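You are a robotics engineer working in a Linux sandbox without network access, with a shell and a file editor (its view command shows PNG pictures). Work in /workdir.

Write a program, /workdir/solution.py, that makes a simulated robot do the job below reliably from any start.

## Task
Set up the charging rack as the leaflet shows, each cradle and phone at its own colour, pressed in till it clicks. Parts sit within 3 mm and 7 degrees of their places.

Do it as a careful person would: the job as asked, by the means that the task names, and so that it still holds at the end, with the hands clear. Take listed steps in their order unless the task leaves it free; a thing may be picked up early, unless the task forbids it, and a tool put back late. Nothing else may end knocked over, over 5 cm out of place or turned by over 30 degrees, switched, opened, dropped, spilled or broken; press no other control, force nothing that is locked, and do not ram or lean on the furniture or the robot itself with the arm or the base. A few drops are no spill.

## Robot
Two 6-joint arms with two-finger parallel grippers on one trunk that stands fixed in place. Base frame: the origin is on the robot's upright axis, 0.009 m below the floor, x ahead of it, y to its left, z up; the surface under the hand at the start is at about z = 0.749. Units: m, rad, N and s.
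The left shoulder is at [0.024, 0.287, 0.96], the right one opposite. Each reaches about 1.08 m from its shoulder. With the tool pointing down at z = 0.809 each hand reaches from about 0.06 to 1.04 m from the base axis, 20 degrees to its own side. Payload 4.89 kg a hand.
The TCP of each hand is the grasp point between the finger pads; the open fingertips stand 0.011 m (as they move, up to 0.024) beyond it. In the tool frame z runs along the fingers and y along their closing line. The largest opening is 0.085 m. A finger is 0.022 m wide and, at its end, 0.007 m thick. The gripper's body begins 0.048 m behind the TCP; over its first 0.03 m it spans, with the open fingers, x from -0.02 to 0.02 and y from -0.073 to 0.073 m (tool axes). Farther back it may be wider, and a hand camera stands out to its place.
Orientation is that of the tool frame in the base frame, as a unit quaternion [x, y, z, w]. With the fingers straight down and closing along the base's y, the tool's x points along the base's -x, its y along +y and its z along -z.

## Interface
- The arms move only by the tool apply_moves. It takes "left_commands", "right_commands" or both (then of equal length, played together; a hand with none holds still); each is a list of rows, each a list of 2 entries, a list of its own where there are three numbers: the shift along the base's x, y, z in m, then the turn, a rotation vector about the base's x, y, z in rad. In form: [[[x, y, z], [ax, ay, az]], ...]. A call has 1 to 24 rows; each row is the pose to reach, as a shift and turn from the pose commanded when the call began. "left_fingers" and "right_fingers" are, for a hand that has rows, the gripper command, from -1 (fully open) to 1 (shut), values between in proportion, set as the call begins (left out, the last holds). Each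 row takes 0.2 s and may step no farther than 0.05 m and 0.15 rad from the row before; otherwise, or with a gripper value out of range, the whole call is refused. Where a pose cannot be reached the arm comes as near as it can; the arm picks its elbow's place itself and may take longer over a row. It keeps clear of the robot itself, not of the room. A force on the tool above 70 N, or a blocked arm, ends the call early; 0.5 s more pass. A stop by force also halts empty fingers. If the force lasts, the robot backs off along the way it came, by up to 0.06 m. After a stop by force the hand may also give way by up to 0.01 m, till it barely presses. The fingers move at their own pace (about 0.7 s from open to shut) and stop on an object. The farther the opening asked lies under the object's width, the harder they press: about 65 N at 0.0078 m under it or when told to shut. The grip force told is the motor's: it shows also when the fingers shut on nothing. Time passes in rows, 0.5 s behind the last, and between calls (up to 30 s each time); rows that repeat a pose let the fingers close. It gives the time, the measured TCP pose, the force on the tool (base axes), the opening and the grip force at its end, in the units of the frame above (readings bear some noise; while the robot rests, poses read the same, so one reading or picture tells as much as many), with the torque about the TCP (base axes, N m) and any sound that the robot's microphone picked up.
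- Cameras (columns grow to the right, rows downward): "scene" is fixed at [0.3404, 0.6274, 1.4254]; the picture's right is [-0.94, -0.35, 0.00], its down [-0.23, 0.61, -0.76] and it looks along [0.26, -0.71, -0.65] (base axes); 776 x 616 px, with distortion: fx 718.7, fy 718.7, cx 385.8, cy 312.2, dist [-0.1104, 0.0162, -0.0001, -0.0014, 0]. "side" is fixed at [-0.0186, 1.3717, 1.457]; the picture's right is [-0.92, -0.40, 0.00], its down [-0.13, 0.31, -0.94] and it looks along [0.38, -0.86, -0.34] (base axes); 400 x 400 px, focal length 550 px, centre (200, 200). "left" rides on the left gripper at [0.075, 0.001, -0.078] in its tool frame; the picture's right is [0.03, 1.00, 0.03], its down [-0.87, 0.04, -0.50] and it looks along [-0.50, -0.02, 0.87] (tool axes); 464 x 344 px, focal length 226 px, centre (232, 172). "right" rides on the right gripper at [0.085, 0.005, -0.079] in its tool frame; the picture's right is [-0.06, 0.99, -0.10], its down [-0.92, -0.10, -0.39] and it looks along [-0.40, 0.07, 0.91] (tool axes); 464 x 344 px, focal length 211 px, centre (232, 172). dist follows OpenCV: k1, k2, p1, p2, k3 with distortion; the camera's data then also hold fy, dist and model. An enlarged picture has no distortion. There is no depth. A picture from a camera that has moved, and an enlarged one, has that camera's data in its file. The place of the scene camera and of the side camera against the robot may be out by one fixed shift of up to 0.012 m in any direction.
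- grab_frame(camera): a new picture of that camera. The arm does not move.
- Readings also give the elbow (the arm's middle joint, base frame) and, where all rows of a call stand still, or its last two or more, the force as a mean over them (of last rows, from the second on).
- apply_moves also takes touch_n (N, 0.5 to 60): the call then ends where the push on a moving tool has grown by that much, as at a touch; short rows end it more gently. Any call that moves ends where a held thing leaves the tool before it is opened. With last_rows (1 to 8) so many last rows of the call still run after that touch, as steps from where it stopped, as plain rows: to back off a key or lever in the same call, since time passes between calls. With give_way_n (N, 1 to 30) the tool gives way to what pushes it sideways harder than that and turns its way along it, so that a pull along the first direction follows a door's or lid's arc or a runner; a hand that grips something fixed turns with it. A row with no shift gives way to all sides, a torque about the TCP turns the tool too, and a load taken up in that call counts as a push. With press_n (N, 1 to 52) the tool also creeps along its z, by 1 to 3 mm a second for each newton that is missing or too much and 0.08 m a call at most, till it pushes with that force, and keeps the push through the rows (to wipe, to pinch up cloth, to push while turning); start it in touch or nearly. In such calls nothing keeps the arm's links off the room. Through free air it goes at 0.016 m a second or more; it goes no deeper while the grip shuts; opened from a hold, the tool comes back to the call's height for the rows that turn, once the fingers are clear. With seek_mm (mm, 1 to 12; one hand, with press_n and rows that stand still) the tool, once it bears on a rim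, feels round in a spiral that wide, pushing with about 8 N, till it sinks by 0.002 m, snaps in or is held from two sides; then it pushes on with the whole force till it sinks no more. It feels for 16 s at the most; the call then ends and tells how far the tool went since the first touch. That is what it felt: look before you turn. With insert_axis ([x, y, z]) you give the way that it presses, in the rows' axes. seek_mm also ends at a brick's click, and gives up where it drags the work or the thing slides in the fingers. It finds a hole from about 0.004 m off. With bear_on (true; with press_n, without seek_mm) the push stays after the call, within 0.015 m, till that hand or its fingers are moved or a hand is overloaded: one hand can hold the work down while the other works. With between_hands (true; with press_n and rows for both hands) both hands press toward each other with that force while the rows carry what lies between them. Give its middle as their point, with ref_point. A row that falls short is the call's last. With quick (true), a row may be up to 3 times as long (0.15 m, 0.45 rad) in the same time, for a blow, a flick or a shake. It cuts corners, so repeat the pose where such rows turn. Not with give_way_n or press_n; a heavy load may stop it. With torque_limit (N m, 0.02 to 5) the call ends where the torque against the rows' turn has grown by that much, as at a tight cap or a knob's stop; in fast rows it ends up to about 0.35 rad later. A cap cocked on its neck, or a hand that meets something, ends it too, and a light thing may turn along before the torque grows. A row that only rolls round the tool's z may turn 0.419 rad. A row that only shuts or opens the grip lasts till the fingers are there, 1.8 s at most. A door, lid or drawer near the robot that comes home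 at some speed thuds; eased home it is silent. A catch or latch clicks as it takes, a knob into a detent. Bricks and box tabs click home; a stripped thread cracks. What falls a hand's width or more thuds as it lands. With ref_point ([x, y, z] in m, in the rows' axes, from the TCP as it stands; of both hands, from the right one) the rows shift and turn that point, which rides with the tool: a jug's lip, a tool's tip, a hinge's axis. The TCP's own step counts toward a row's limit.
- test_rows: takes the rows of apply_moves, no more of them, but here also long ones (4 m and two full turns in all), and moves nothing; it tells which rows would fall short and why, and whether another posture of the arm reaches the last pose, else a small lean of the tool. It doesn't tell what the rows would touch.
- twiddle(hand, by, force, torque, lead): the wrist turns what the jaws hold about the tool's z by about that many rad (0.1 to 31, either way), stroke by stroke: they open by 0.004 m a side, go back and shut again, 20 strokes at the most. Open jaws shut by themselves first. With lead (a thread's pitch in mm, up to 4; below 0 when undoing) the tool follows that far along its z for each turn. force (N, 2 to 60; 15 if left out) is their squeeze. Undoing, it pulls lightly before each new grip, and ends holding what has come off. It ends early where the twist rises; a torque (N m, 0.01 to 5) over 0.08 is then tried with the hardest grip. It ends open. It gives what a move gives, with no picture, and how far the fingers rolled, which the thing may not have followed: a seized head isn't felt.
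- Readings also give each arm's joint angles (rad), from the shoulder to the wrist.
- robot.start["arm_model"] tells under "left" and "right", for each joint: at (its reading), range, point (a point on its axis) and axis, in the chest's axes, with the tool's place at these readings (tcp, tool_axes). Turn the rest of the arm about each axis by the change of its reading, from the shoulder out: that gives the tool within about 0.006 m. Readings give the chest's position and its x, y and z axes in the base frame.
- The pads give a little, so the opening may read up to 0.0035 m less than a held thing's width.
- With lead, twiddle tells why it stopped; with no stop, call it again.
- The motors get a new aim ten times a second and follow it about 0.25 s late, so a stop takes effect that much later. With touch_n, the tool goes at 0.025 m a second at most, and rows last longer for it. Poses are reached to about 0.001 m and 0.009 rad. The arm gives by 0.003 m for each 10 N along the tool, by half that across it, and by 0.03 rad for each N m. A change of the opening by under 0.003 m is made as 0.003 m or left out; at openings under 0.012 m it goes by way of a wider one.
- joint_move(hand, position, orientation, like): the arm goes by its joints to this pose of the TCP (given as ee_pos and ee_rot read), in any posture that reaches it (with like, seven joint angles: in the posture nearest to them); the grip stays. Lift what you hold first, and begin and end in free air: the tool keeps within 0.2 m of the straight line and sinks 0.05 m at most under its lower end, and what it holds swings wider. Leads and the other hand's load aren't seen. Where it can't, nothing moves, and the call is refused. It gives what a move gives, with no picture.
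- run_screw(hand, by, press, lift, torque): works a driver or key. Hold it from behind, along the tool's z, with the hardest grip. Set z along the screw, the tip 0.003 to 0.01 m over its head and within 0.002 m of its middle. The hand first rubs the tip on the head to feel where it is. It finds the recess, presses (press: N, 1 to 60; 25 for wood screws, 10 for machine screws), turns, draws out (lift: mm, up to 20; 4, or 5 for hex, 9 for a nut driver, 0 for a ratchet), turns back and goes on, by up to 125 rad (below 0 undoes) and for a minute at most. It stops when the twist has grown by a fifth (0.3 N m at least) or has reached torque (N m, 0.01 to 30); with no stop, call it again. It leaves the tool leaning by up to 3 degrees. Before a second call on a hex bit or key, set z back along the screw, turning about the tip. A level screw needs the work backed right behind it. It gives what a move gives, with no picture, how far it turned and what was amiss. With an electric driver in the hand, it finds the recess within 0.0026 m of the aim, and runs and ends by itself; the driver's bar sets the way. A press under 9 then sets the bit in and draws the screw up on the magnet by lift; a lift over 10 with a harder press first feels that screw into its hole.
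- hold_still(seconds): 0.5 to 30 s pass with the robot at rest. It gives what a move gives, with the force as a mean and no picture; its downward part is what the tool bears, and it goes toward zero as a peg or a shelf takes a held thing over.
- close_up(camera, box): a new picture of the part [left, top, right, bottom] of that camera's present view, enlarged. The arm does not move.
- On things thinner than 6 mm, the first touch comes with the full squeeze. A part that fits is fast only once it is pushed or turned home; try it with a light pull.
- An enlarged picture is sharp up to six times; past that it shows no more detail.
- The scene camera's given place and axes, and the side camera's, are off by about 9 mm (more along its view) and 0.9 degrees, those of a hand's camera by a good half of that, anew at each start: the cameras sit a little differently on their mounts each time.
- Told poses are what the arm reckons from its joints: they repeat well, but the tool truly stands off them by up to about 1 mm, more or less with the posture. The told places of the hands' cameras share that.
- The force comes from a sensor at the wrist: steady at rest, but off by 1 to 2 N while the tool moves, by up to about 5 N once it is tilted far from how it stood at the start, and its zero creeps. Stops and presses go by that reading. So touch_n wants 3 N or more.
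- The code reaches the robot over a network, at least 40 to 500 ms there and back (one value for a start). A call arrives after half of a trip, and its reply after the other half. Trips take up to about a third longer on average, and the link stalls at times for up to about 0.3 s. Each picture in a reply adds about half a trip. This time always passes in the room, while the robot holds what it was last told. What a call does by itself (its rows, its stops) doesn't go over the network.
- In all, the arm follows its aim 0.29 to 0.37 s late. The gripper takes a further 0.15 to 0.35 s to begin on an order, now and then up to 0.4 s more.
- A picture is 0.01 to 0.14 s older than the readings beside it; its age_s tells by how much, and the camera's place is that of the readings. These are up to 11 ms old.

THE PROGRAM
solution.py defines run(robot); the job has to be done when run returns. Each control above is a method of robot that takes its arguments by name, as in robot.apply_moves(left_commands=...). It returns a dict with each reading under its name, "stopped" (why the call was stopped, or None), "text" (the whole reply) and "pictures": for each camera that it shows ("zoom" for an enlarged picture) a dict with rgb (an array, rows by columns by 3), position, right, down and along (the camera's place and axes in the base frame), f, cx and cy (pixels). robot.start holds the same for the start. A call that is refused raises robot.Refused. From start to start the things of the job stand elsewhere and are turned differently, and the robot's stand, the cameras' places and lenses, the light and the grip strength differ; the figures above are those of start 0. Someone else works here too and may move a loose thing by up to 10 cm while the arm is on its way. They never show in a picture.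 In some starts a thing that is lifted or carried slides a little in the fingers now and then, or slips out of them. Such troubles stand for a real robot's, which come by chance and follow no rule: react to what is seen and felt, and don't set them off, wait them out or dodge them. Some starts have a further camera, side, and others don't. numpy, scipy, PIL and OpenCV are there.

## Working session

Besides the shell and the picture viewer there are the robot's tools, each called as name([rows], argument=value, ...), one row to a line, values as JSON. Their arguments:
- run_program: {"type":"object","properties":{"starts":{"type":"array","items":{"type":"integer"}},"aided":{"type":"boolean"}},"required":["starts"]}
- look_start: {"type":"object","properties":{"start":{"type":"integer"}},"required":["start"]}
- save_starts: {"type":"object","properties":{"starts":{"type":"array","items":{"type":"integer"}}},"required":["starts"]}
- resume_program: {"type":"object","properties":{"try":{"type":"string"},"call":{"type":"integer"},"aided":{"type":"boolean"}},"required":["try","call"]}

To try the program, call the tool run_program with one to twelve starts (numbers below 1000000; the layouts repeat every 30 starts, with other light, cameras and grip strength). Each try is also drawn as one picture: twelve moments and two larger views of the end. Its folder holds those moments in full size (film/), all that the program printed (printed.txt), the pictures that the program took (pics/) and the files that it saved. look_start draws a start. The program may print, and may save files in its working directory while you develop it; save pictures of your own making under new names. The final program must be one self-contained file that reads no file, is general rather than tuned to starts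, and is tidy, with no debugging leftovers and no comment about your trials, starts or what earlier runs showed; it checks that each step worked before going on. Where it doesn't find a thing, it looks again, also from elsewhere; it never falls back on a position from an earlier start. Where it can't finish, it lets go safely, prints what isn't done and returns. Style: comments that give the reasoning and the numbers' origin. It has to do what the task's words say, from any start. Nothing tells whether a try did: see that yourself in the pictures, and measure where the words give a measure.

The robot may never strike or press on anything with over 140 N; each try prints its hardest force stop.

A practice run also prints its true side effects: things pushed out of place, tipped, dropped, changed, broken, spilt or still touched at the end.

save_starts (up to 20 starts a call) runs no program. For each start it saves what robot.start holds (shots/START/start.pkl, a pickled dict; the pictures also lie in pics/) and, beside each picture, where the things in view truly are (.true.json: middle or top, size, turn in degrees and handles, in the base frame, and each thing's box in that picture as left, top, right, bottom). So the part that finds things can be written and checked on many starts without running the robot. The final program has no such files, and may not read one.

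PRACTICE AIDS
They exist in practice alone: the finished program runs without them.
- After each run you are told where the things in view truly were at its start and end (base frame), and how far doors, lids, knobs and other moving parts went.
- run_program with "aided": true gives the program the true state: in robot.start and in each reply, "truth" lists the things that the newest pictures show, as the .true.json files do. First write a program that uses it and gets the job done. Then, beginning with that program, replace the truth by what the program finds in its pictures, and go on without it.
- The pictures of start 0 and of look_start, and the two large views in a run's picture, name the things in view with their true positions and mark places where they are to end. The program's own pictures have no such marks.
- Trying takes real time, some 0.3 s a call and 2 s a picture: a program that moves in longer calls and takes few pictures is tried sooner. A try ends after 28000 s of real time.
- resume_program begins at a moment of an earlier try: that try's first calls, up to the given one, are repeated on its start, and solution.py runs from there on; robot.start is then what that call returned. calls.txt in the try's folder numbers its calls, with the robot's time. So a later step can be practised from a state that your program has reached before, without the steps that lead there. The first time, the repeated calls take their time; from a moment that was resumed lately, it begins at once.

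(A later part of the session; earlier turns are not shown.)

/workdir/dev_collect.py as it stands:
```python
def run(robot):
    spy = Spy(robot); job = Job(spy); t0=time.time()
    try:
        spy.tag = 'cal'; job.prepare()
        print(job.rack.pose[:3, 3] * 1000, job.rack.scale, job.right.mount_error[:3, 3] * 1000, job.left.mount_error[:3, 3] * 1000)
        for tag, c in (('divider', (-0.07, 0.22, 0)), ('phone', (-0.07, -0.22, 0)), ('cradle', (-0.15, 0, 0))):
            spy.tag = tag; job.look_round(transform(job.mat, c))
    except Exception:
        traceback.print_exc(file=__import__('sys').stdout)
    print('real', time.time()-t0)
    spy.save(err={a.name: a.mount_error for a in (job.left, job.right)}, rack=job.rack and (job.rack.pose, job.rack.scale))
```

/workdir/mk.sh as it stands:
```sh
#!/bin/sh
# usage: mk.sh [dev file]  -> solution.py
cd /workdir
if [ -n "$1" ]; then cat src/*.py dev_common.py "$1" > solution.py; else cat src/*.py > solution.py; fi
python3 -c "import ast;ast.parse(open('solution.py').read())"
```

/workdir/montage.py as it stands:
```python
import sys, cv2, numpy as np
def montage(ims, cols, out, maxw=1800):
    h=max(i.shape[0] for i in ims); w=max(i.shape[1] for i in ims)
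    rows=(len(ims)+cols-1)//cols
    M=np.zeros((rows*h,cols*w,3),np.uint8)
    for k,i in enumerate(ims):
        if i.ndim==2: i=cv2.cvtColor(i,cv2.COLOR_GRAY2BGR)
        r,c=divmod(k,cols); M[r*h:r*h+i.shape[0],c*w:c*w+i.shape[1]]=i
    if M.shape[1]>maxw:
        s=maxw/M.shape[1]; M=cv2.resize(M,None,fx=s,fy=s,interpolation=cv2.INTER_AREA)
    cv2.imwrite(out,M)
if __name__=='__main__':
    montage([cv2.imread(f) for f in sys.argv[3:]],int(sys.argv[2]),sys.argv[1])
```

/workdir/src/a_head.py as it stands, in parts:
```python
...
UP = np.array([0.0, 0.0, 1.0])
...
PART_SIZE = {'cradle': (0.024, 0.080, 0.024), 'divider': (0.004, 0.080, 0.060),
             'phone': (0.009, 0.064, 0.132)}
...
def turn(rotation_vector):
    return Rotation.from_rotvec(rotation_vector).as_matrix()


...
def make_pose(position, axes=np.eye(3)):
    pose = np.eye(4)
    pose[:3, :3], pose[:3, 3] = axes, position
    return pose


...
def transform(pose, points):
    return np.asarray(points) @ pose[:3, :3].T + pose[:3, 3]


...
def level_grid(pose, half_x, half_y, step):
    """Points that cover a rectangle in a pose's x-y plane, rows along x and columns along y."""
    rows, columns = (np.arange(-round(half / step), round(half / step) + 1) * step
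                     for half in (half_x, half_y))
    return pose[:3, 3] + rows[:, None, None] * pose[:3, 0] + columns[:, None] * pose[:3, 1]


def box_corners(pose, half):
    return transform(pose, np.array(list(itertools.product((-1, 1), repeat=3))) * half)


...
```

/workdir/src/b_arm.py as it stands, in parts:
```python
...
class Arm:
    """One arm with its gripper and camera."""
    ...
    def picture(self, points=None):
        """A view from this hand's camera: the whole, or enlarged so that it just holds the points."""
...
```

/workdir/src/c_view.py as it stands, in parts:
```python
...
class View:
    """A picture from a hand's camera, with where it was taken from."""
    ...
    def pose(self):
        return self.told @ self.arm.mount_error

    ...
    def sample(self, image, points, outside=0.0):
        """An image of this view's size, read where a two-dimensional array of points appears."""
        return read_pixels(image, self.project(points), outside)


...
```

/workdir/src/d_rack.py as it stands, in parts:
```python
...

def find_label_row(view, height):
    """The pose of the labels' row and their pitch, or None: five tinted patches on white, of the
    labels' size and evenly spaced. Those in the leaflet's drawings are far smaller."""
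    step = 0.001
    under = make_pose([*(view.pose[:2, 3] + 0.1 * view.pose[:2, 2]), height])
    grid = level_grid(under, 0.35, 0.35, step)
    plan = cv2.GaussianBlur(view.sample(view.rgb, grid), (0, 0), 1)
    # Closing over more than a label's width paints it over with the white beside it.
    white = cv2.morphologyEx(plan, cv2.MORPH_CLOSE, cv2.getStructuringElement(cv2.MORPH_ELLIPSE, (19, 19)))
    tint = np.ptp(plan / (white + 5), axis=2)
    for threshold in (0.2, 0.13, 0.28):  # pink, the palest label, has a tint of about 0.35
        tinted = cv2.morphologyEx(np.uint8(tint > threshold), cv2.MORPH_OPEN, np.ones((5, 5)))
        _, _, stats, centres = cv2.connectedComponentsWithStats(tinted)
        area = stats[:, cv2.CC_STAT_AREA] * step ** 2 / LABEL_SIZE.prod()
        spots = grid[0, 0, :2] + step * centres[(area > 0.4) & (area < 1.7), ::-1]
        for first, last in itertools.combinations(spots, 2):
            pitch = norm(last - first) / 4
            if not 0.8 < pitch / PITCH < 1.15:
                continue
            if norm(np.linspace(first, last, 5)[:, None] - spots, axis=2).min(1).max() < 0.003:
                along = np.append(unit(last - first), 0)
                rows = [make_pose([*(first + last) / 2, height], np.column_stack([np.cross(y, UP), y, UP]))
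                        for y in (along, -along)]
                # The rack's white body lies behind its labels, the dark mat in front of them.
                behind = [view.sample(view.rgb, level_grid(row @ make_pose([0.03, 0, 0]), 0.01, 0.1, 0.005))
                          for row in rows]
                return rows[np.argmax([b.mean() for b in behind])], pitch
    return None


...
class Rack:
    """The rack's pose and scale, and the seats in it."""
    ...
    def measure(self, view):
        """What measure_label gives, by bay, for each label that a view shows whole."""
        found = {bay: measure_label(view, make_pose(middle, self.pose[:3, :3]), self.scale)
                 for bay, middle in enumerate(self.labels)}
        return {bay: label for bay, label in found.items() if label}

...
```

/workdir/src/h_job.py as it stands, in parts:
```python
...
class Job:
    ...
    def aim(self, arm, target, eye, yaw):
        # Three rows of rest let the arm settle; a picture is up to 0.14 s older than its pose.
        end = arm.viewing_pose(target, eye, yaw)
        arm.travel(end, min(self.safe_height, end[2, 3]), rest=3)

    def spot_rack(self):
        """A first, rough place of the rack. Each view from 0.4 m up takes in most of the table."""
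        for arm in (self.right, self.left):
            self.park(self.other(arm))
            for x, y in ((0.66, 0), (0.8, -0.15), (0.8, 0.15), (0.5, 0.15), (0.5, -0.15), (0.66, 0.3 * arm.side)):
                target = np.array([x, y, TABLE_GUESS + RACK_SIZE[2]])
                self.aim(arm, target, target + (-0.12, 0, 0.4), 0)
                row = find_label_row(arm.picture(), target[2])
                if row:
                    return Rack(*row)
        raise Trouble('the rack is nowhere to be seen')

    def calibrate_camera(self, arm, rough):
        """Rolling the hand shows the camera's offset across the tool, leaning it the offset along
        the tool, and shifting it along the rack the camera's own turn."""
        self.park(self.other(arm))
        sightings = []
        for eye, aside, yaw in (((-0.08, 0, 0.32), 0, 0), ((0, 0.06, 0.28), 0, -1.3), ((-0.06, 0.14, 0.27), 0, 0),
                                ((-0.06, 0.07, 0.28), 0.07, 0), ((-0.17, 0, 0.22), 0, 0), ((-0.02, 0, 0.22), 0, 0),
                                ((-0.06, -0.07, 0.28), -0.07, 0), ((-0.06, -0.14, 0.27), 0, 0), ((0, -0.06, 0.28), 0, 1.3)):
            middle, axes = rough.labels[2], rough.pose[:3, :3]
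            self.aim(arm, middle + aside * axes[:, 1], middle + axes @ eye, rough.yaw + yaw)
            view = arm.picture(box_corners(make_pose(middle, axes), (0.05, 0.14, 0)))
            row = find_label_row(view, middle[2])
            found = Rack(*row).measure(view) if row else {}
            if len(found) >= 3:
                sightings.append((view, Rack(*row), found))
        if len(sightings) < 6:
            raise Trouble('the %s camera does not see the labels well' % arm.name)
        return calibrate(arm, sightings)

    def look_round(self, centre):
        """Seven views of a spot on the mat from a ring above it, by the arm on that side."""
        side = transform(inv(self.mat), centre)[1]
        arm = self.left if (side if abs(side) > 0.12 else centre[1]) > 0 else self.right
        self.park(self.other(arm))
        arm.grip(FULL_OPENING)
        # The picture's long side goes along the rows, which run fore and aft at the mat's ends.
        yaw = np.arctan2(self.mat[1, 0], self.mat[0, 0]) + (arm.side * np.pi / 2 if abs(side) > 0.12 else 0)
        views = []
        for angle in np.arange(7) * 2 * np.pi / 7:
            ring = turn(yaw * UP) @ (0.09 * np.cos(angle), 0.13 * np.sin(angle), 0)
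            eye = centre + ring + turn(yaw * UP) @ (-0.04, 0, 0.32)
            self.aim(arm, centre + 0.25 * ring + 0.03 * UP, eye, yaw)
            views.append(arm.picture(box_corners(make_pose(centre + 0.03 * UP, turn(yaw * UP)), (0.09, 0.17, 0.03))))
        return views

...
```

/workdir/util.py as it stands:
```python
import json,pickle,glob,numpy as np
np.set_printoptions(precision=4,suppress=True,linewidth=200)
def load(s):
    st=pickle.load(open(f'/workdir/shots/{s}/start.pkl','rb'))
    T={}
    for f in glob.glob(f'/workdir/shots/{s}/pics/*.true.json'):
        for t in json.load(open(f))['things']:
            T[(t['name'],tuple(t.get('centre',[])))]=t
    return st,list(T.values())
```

View /workdir/tmp/m.png

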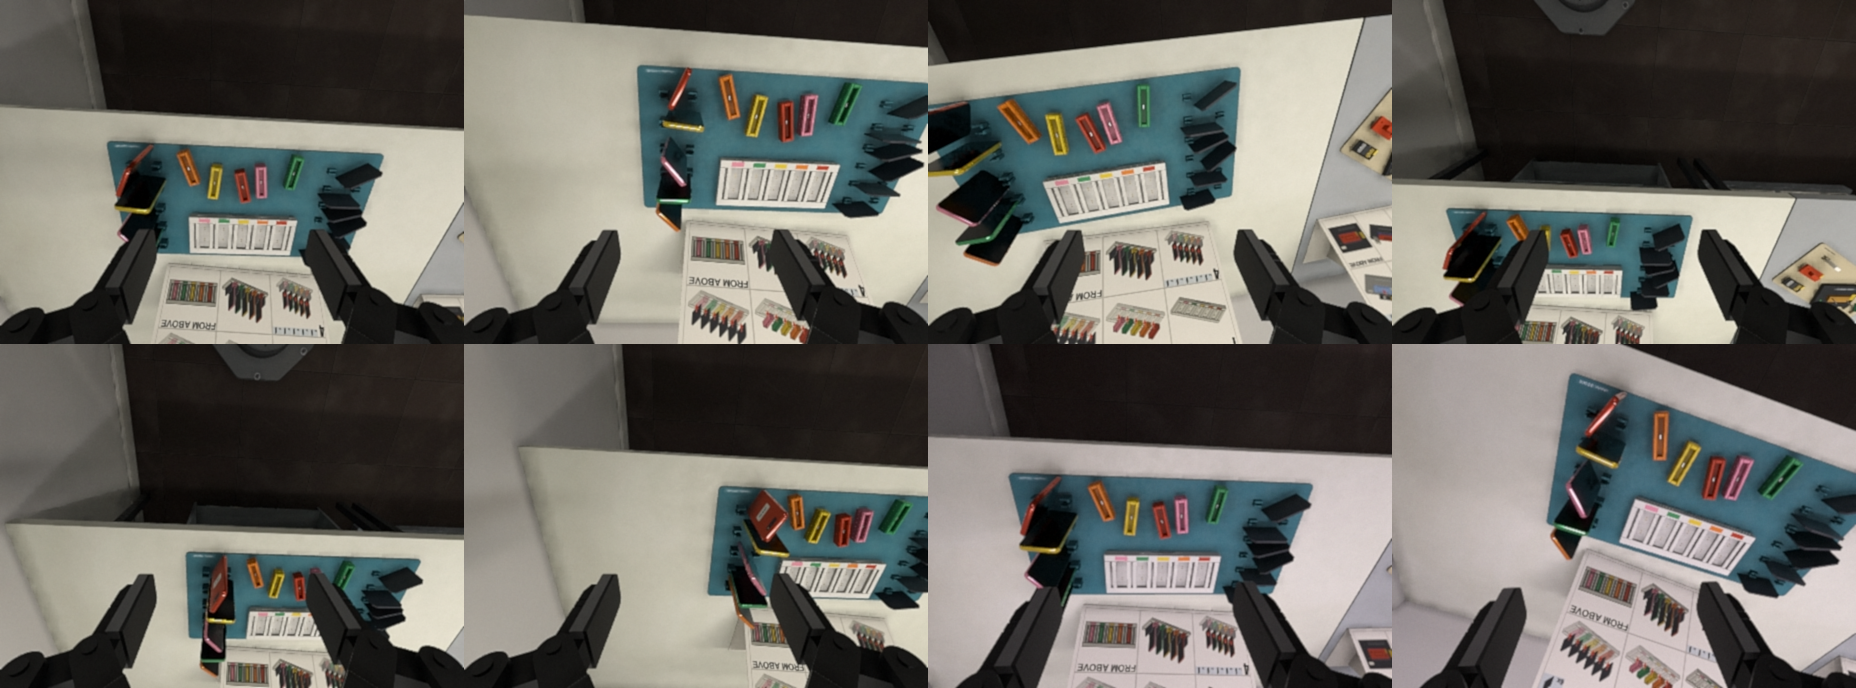

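```bash
cd /workdir && cat > lab.py <<'EOF'
import pickle,glob,numpy as np,cv2,types,sys
from montage import montage
def build():
    src=''.join(open(f).read() for f in sorted(glob.glob('/workdir/src/*.py')))+open('/workdir/dev_common.py').read()
    open('/workdir/tmp/built.py','w').write(src)
    m=types.ModuleType('S'); exec(compile(src,'/workdir/tmp/built.py','exec'),m.__dict__); return m
S=build()
np.set_printoptions(precision=3,suppress=True,linewidth=200)
class FakeRobot:
    def __init__(s,start): s.start=start
def loadlog(d):
    L=pickle.load(open(d+'/log.pkl','rb'))
    r=FakeRobot(L['start'])
    arms={n:S.Arm(r,n) for n in ('left','right')}
    for n in arms:
        if L.get('err'): arms[n].mount_error=L['err'][n]
    views=[]
    for e in L['log']:
        if e['cam'] not in arms: continue
        a=arms[e['cam']]
        for b in arms.values(): b.reading=e['reading']
        v=S.View(a,e['pic']); v.tag=e['tag']; v.truth=e['truth']; v.extra=e['extra']; v.reading=e['reading']; views.append(v)
    rack=None
    if L.get('rack'):
        rack=S.Rack(np.eye(4),0.048*L['rack'][1]); rack.pose=L['rack'][0]
    return L,arms,views,rack
EOF
cat > t1.py <<'EOF'
from lab import *
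L,arms,views,rack=loadlog('runs/009_start12')
ims=[]
for view in views[:3]:
    step=0.001; height=0.769
    under = S.make_pose([*(view.pose[:2, 3] + 0.1 * view.pose[:2, 2]), height])
    grid = S.level_grid(under, 0.35, 0.35, step)
    plan = cv2.GaussianBlur(view.sample(view.rgb, grid), (0, 0), 1)
    white = cv2.morphologyEx(plan, cv2.MORPH_CLOSE, cv2.getStructuringElement(cv2.MORPH_ELLIPSE, (19, 19)))
    tint = np.ptp(plan / (white + 5), axis=2)
    ims+= [plan[...,::-1].astype(np.uint8)[300:,100:600], np.uint8(np.clip(tint*500,0,255))[300:,100:600]]
montage(ims,2,'tmp/m.png')
EOF
python3 t1.py
```

```text
(no output)
```

View /workdir/tmp/m.png

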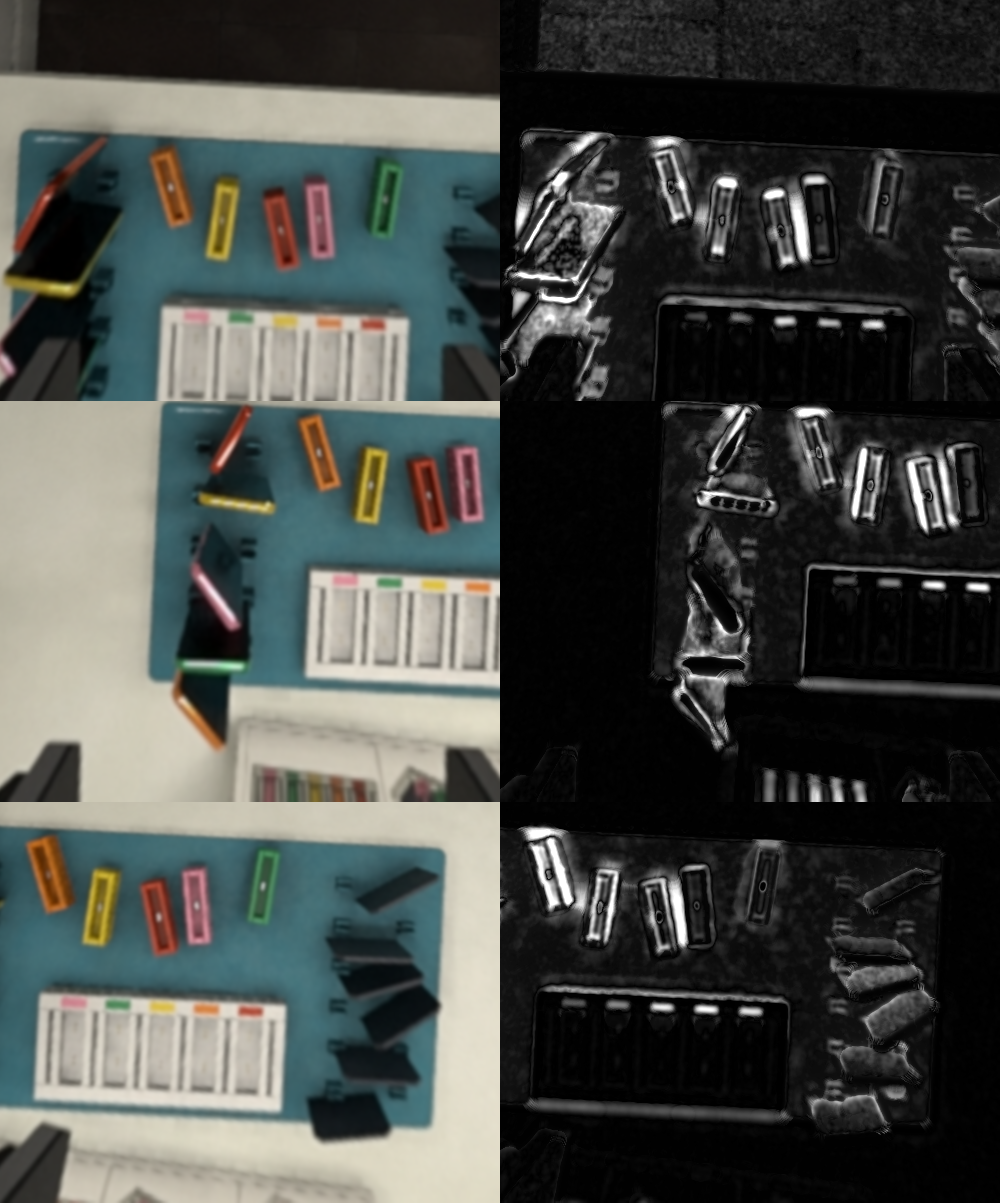

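```bash
cd /workdir && python3 - <<'EOF'
import re
s=open('src/d_rack.py').read()
old=s[s.index("def find_label_row"):s.index("    for threshold in")]
new='''def find_label_row(view, near):
    """The pose of the labels' row and their pitch, or None: five tinted patches on white, of the
    labels' size and evenly spaced. Those in the leaflet's drawings are far smaller."""
    step, height = 0.001, near[2]
    grid = level_grid(make_pose(near), 0.3, 0.35, step)
    plan = cv2.GaussianBlur(view.sample(view.rgb, grid), (0, 0), 1)
    # Closing along a line that is longer than a label paints it over with the white beside it.
    lines = [cv2.line(np.zeros((37, 37), np.uint8), tuple(18 + end), tuple(18 - end), 1)
             for end in np.int32(18 * turn(np.arange(6)[:, None] * np.pi / 6 * UP)[:, :2, 0])]
    white = np.max([cv2.morphologyEx(plan, cv2.MORPH_CLOSE, line) for line in lines], 0)
    tint = np.ptp(plan / (white + 5), axis=2) * (white.min(2) > 0.7 * white.max(2))
'''
s=s.replace(old,new)
open('src/d_rack.py','w').write(s)
s=open('src/h_job.py').read()
s=s.replace("find_label_row(arm.picture(), target[2])","find_label_row(arm.picture(), target)").replace("find_label_row(view, middle[2])","find_label_row(view, middle)")
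open('src/h_job.py','w').write(s)
EOF
cat > t1.py <<'EOF'
from lab import *
import time
for d,near in (('runs/009_start12',(0.8,0,0.769)),('runs/009_start3',(0.73,-0.23,0.769))):
    L,arms,views,rack=loadlog(d)
    for view in views:
        if view.tag!='cal': continue
        t=time.time(); r=S.find_label_row(view,np.array(near))
        print(view.arm.name,round(view.focal), None if r is None else (r[0][:3,3],np.degrees(np.arctan2(r[0][1,0],r[0][0,0])).round(1),round(r[1],4), len(S.Rack(*r).measure(view))), round(time.time()-t,2))
from util import load
for s in list(range(20))+[30,35,42,44,45,72,74]:
    st,T=load(s); out=[]
    for n in ('left','right'):
        a=S.Arm(FakeRobot(st),n); v=S.View(a,st['pictures'][n])
        r=S.find_label_row(v,np.array([0.66,0,0.769])); out.append(None if r is None else r[0][:2,3])
    print(s,out)
EOF
python3 t1.py
```

```text
right 217 (array([0.853, 0.037, 0.769]), np.float64(-2.5), np.float64(0.0442), 0) 0.25
right 217 (array([0.855, 0.036, 0.769]), np.float64(-2.8), np.float64(0.0441), 0) 0.18
right 217 (array([0.853, 0.04 , 0.769]), np.float64(-2.9), np.float64(0.0443), 0) 0.19
right 217 None 0.17
right 217 None 0.17
right 217 (array([0.856, 0.034, 0.769]), np.float64(-3.3), np.float64(0.0443), 0) 0.19
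left 233 (array([0.854, 0.035, 0.769]), np.float64(-1.7), np.float64(0.0448), 0) 0.18
left 233 (array([0.854, 0.035, 0.769]), np.float64(-1.9), np.float64(0.0448), 0) 0.17
left 233 (array([0.855, 0.033, 0.769]), np.float64(-2.1), np.float64(0.0449), 0) 0.17
left 233 None 0.17
left 233 None 0.17
left 233 (array([0.857, 0.034, 0.769]), np.float64(-2.1), np.float64(0.0449), 0) 0.17
right 226 (array([ 0.735, -0.231,  0.769]), np.float64(-12.0), np.float64(0.0473), 4) 0.22
right 488 (array([ 0.734, -0.228,  0.769]), np.float64(-12.0), np.float64(0.0472), 5) 0.17
right 305 (array([ 0.732, -0.229,  0.769]), np.float64(-12.1), np.float64(0.0473), 5) 0.18
right 493 (array([ 0.733, -0.231,  0.769]), np.float64(-12.0), np.float64(0.0474), 5) 0.17
right 435 (array([ 0.733, -0.229,  0.769]), np.float64(-12.1), np.float64(0.0474), 5) 0.17
right 384 (array([ 0.737, -0.228,  0.769]), np.float64(-12.1), np.float64(0.0476), 5) 0.18
right 327 (array([ 0.733, -0.228,  0.769]), np.float64(-12.1), np.float64(0.0477), 5) 0.17
right 416 (array([ 0.734, -0.226,  0.769]), np.float64(-12.1), np.float64(0.0474), 5) 0.17
right 502 (array([ 0.734, -0.225,  0.769]), np.float64(-12.1), np.float64(0.0474), 5) 0.17
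right 305 (array([ 0.733, -0.226,  0.769]), np.float64(-12.1), np.float64(0.0473), 5) 0.17
left 514 (array([ 0.734, -0.228,  0.769]), np.float64(-12.0), np.float64(0.0473), 5) 0.18
left 318 (array([ 0.733, -0.229,  0.769]), np.float64(-12.0), np.float64(0.0474), 5) 0.17
left 504 (array([ 0.733, -0.23 ,  0.769]), np.float64(-12.0), np.float64(0.0474), 5) 0.17
left 440 (array([ 0.734, -0.229,  0.769]), np.float64(-12.1), np.float64(0.0472), 5) 0.17
left 388 (array([ 0.736, -0.229,  0.769]), np.float64(-12.0), np.float64(0.0476), 5) 0.17
left 340 (array([ 0.734, -0.229,  0.769]), np.float64(-12.0), np.float64(0.0476), 5) 0.18
left 437 (array([ 0.735, -0.227,  0.769]), np.float64(-12.0), np.float64(0.0474), 5) 0.19
left 475 (array([ 0.735, -0.227,  0.769]), np.float64(-12.0), np.float64(0.0474), 5) 0.17
left 324 (array([ 0.733, -0.227,  0.769]), np.float64(-12.0), np.float64(0.0474), 5) 0.18
0 [array([ 0.5828, -0.0448]), array([ 0.5794, -0.0434])]
1 [None, array([ 0.6244, -0.0728])]
2 [array([0.6642, 0.0218]), None]
3 [array([ 0.7485, -0.2355]), None]
4 [array([ 0.5655, -0.0132]), array([ 0.559 , -0.0184])]
5 [array([0.813 , 0.0867]), None]
6 [None, array([0.6192, 0.0074])]
7 [None, None]
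8 [None, array([0.7516, 0.0181])]
9 [array([ 0.6027, -0.0524]), array([ 0.6008, -0.0507])]
10 [None, array([0.6053, 0.0109])]
11 [array([0.525 , 0.0127]), None]
12 [None, array([0.8541, 0.0328])]
13 [array([0.7145, 0.0001]), None]
14 [None, None]
15 [None, None]
16 [None, array([ 0.5708, -0.0789])]
17 [None, array([0.6683, 0.0051])]
18 [None, array([0.7458, 0.0615])]
19 [None, array([ 0.5129, -0.0031])]
30 [None, array([ 0.5819, -0.0442])]
35 [None, None]
42 [None, array([0.8528, 0.0289])]
44 [None, None]
45 [None, None]
72 [None, array([0.8564, 0.0509])]
74 [None, None]
```

```bash
cd /workdir && python3 - <<'EOF'
from util import load
import numpy as np
st,T=load(3)
for t in T[:4]: print(t)
import collections
c=collections.Counter()
for s in range(20):
    st,T=load(s)
    for t in T: c[(t['name'].split()[-1],tuple(t.keys()))]+=1
print(c)
EOF
cat runs/009_start3/printed.txt; ls runs/009_start3; head -30 runs/009_start3/calls.txt
```

```text
{'name': 'grey divider', 'centre': [0.631, 0.015, 0.784], 'size': [0.004, 0.077, 0.058], 'yaw': 120.0, 'tilt': 0, 'foot_top_z': [0.755, 0.813], 'box': [227, 144, 261, 197]}
{'name': 'grey divider', 'centre': [0.693, 0.017, 0.784], 'size': [0.004, 0.077, 0.058], 'yaw': 134.0, 'tilt': 0, 'foot_top_z': [0.755, 0.813], 'box': [228, 182, 268, 227]}
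{'name': 'grey divider', 'centre': [0.722, -0.01, 0.784], 'size': [0.004, 0.077, 0.058], 'yaw': 155.0, 'tilt': 0, 'foot_top_z': [0.755, 0.813], 'box': [209, 204, 255, 238]}
{'name': 'grey divider', 'centre': [0.776, -0.009, 0.784], 'size': [0.004, 0.077, 0.058], 'yaw': -51.0, 'tilt': 0, 'foot_top_z': [0.755, 0.813], 'box': [219, 230, 252, 268]}
Counter({('divider', ('name', 'centre', 'size', 'yaw', 'tilt', 'foot_top_z', 'box')): 108, ('cradle', ('name', 'centre', 'size', 'yaw', 'tilt', 'foot_top_z', 'box')): 71, ('phone', ('name', 'centre', 'size', 'yaw', 'tilt', 'foot_top_z')): 70, ('phone', ('name', 'centre', 'size', 'yaw', 'tilt', 'foot_top_z', 'box')): 30, ('cradle', ('name', 'centre', 'size', 'yaw', 'tilt', 'foot_top_z')): 29, ('divider', ('name', 'centre', 'size', 'yaw', 'tilt', 'foot_top_z')): 12})
[ 778.6 -237.6  755.6] 0.9664145430952005 [-3.3  8.5 -4.8] [-3.1 -3.2 -0.3]
real 90.11355996131897
calls.txt
film
film.png
log.pkl
pics
printed.txt
solution.py
1 3.6 s apply_moves
2 8.0 s apply_moves
3 8.1 s grab_frame
4 11.4 s apply_moves
5 11.5 s close_up
6 16.0 s apply_moves
7 16.1 s close_up
8 21.7 s apply_moves
9 21.8 s close_up
10 24.5 s apply_moves
11 24.6 s close_up
12 27.1 s apply_moves
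13 27.2 s close_up
14 30.0 s apply_moves
15 30.1 s close_up
16 32.8 s apply_moves
17 32.9 s close_up
18 35.7 s apply_moves
19 35.8 s close_up
20 41.1 s apply_moves
21 41.2 s close_up
22 45.0 s apply_moves
23 49.3 s apply_moves
24 53.4 s apply_moves
25 53.5 s close_up
26 57.0 s apply_moves
27 60.2 s apply_moves
28 60.3 s close_up
29 64.1 s apply_moves
30 67.5 s apply_moves
```

```bash
cd /workdir && python3 - <<'EOF'
s=open('src/h_job.py').read()
s=s.replace('def look_round(self, centre):','def look_round(self, centre, height):')
s=s.replace('''            eye = centre + ring + turn(yaw * UP) @ (-0.04, 0, 0.32)
            self.aim(arm, centre + 0.25 * ring + 0.03 * UP, eye, yaw)
            views.append(arm.picture(box_corners(make_pose(centre + 0.03 * UP, turn(yaw * UP)), (0.09, 0.17, 0.03))))''',
'''            eye = centre + ring + turn(yaw * UP) @ (-0.04, 0, 0.31 + height / 3)
            self.aim(arm, centre + 0.3 * ring + 0.6 * height * UP, eye, yaw)
            space = make_pose(centre + height / 2 * UP, turn(yaw * UP)), (0.08, 0.16, height / 2)
            views.append(arm.picture(box_corners(*space)))''')
open('src/h_job.py','w').write(s)
s=open('dev_collect.py').read()
s=s.replace("job.look_round(transform(job.mat, c))","job.look_round(transform(job.mat, c), PART_SIZE[tag][2])")
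open('dev_collect.py','w').write(s)
EOF
./mk.sh dev_collect.py
```

```text
(no output)
```

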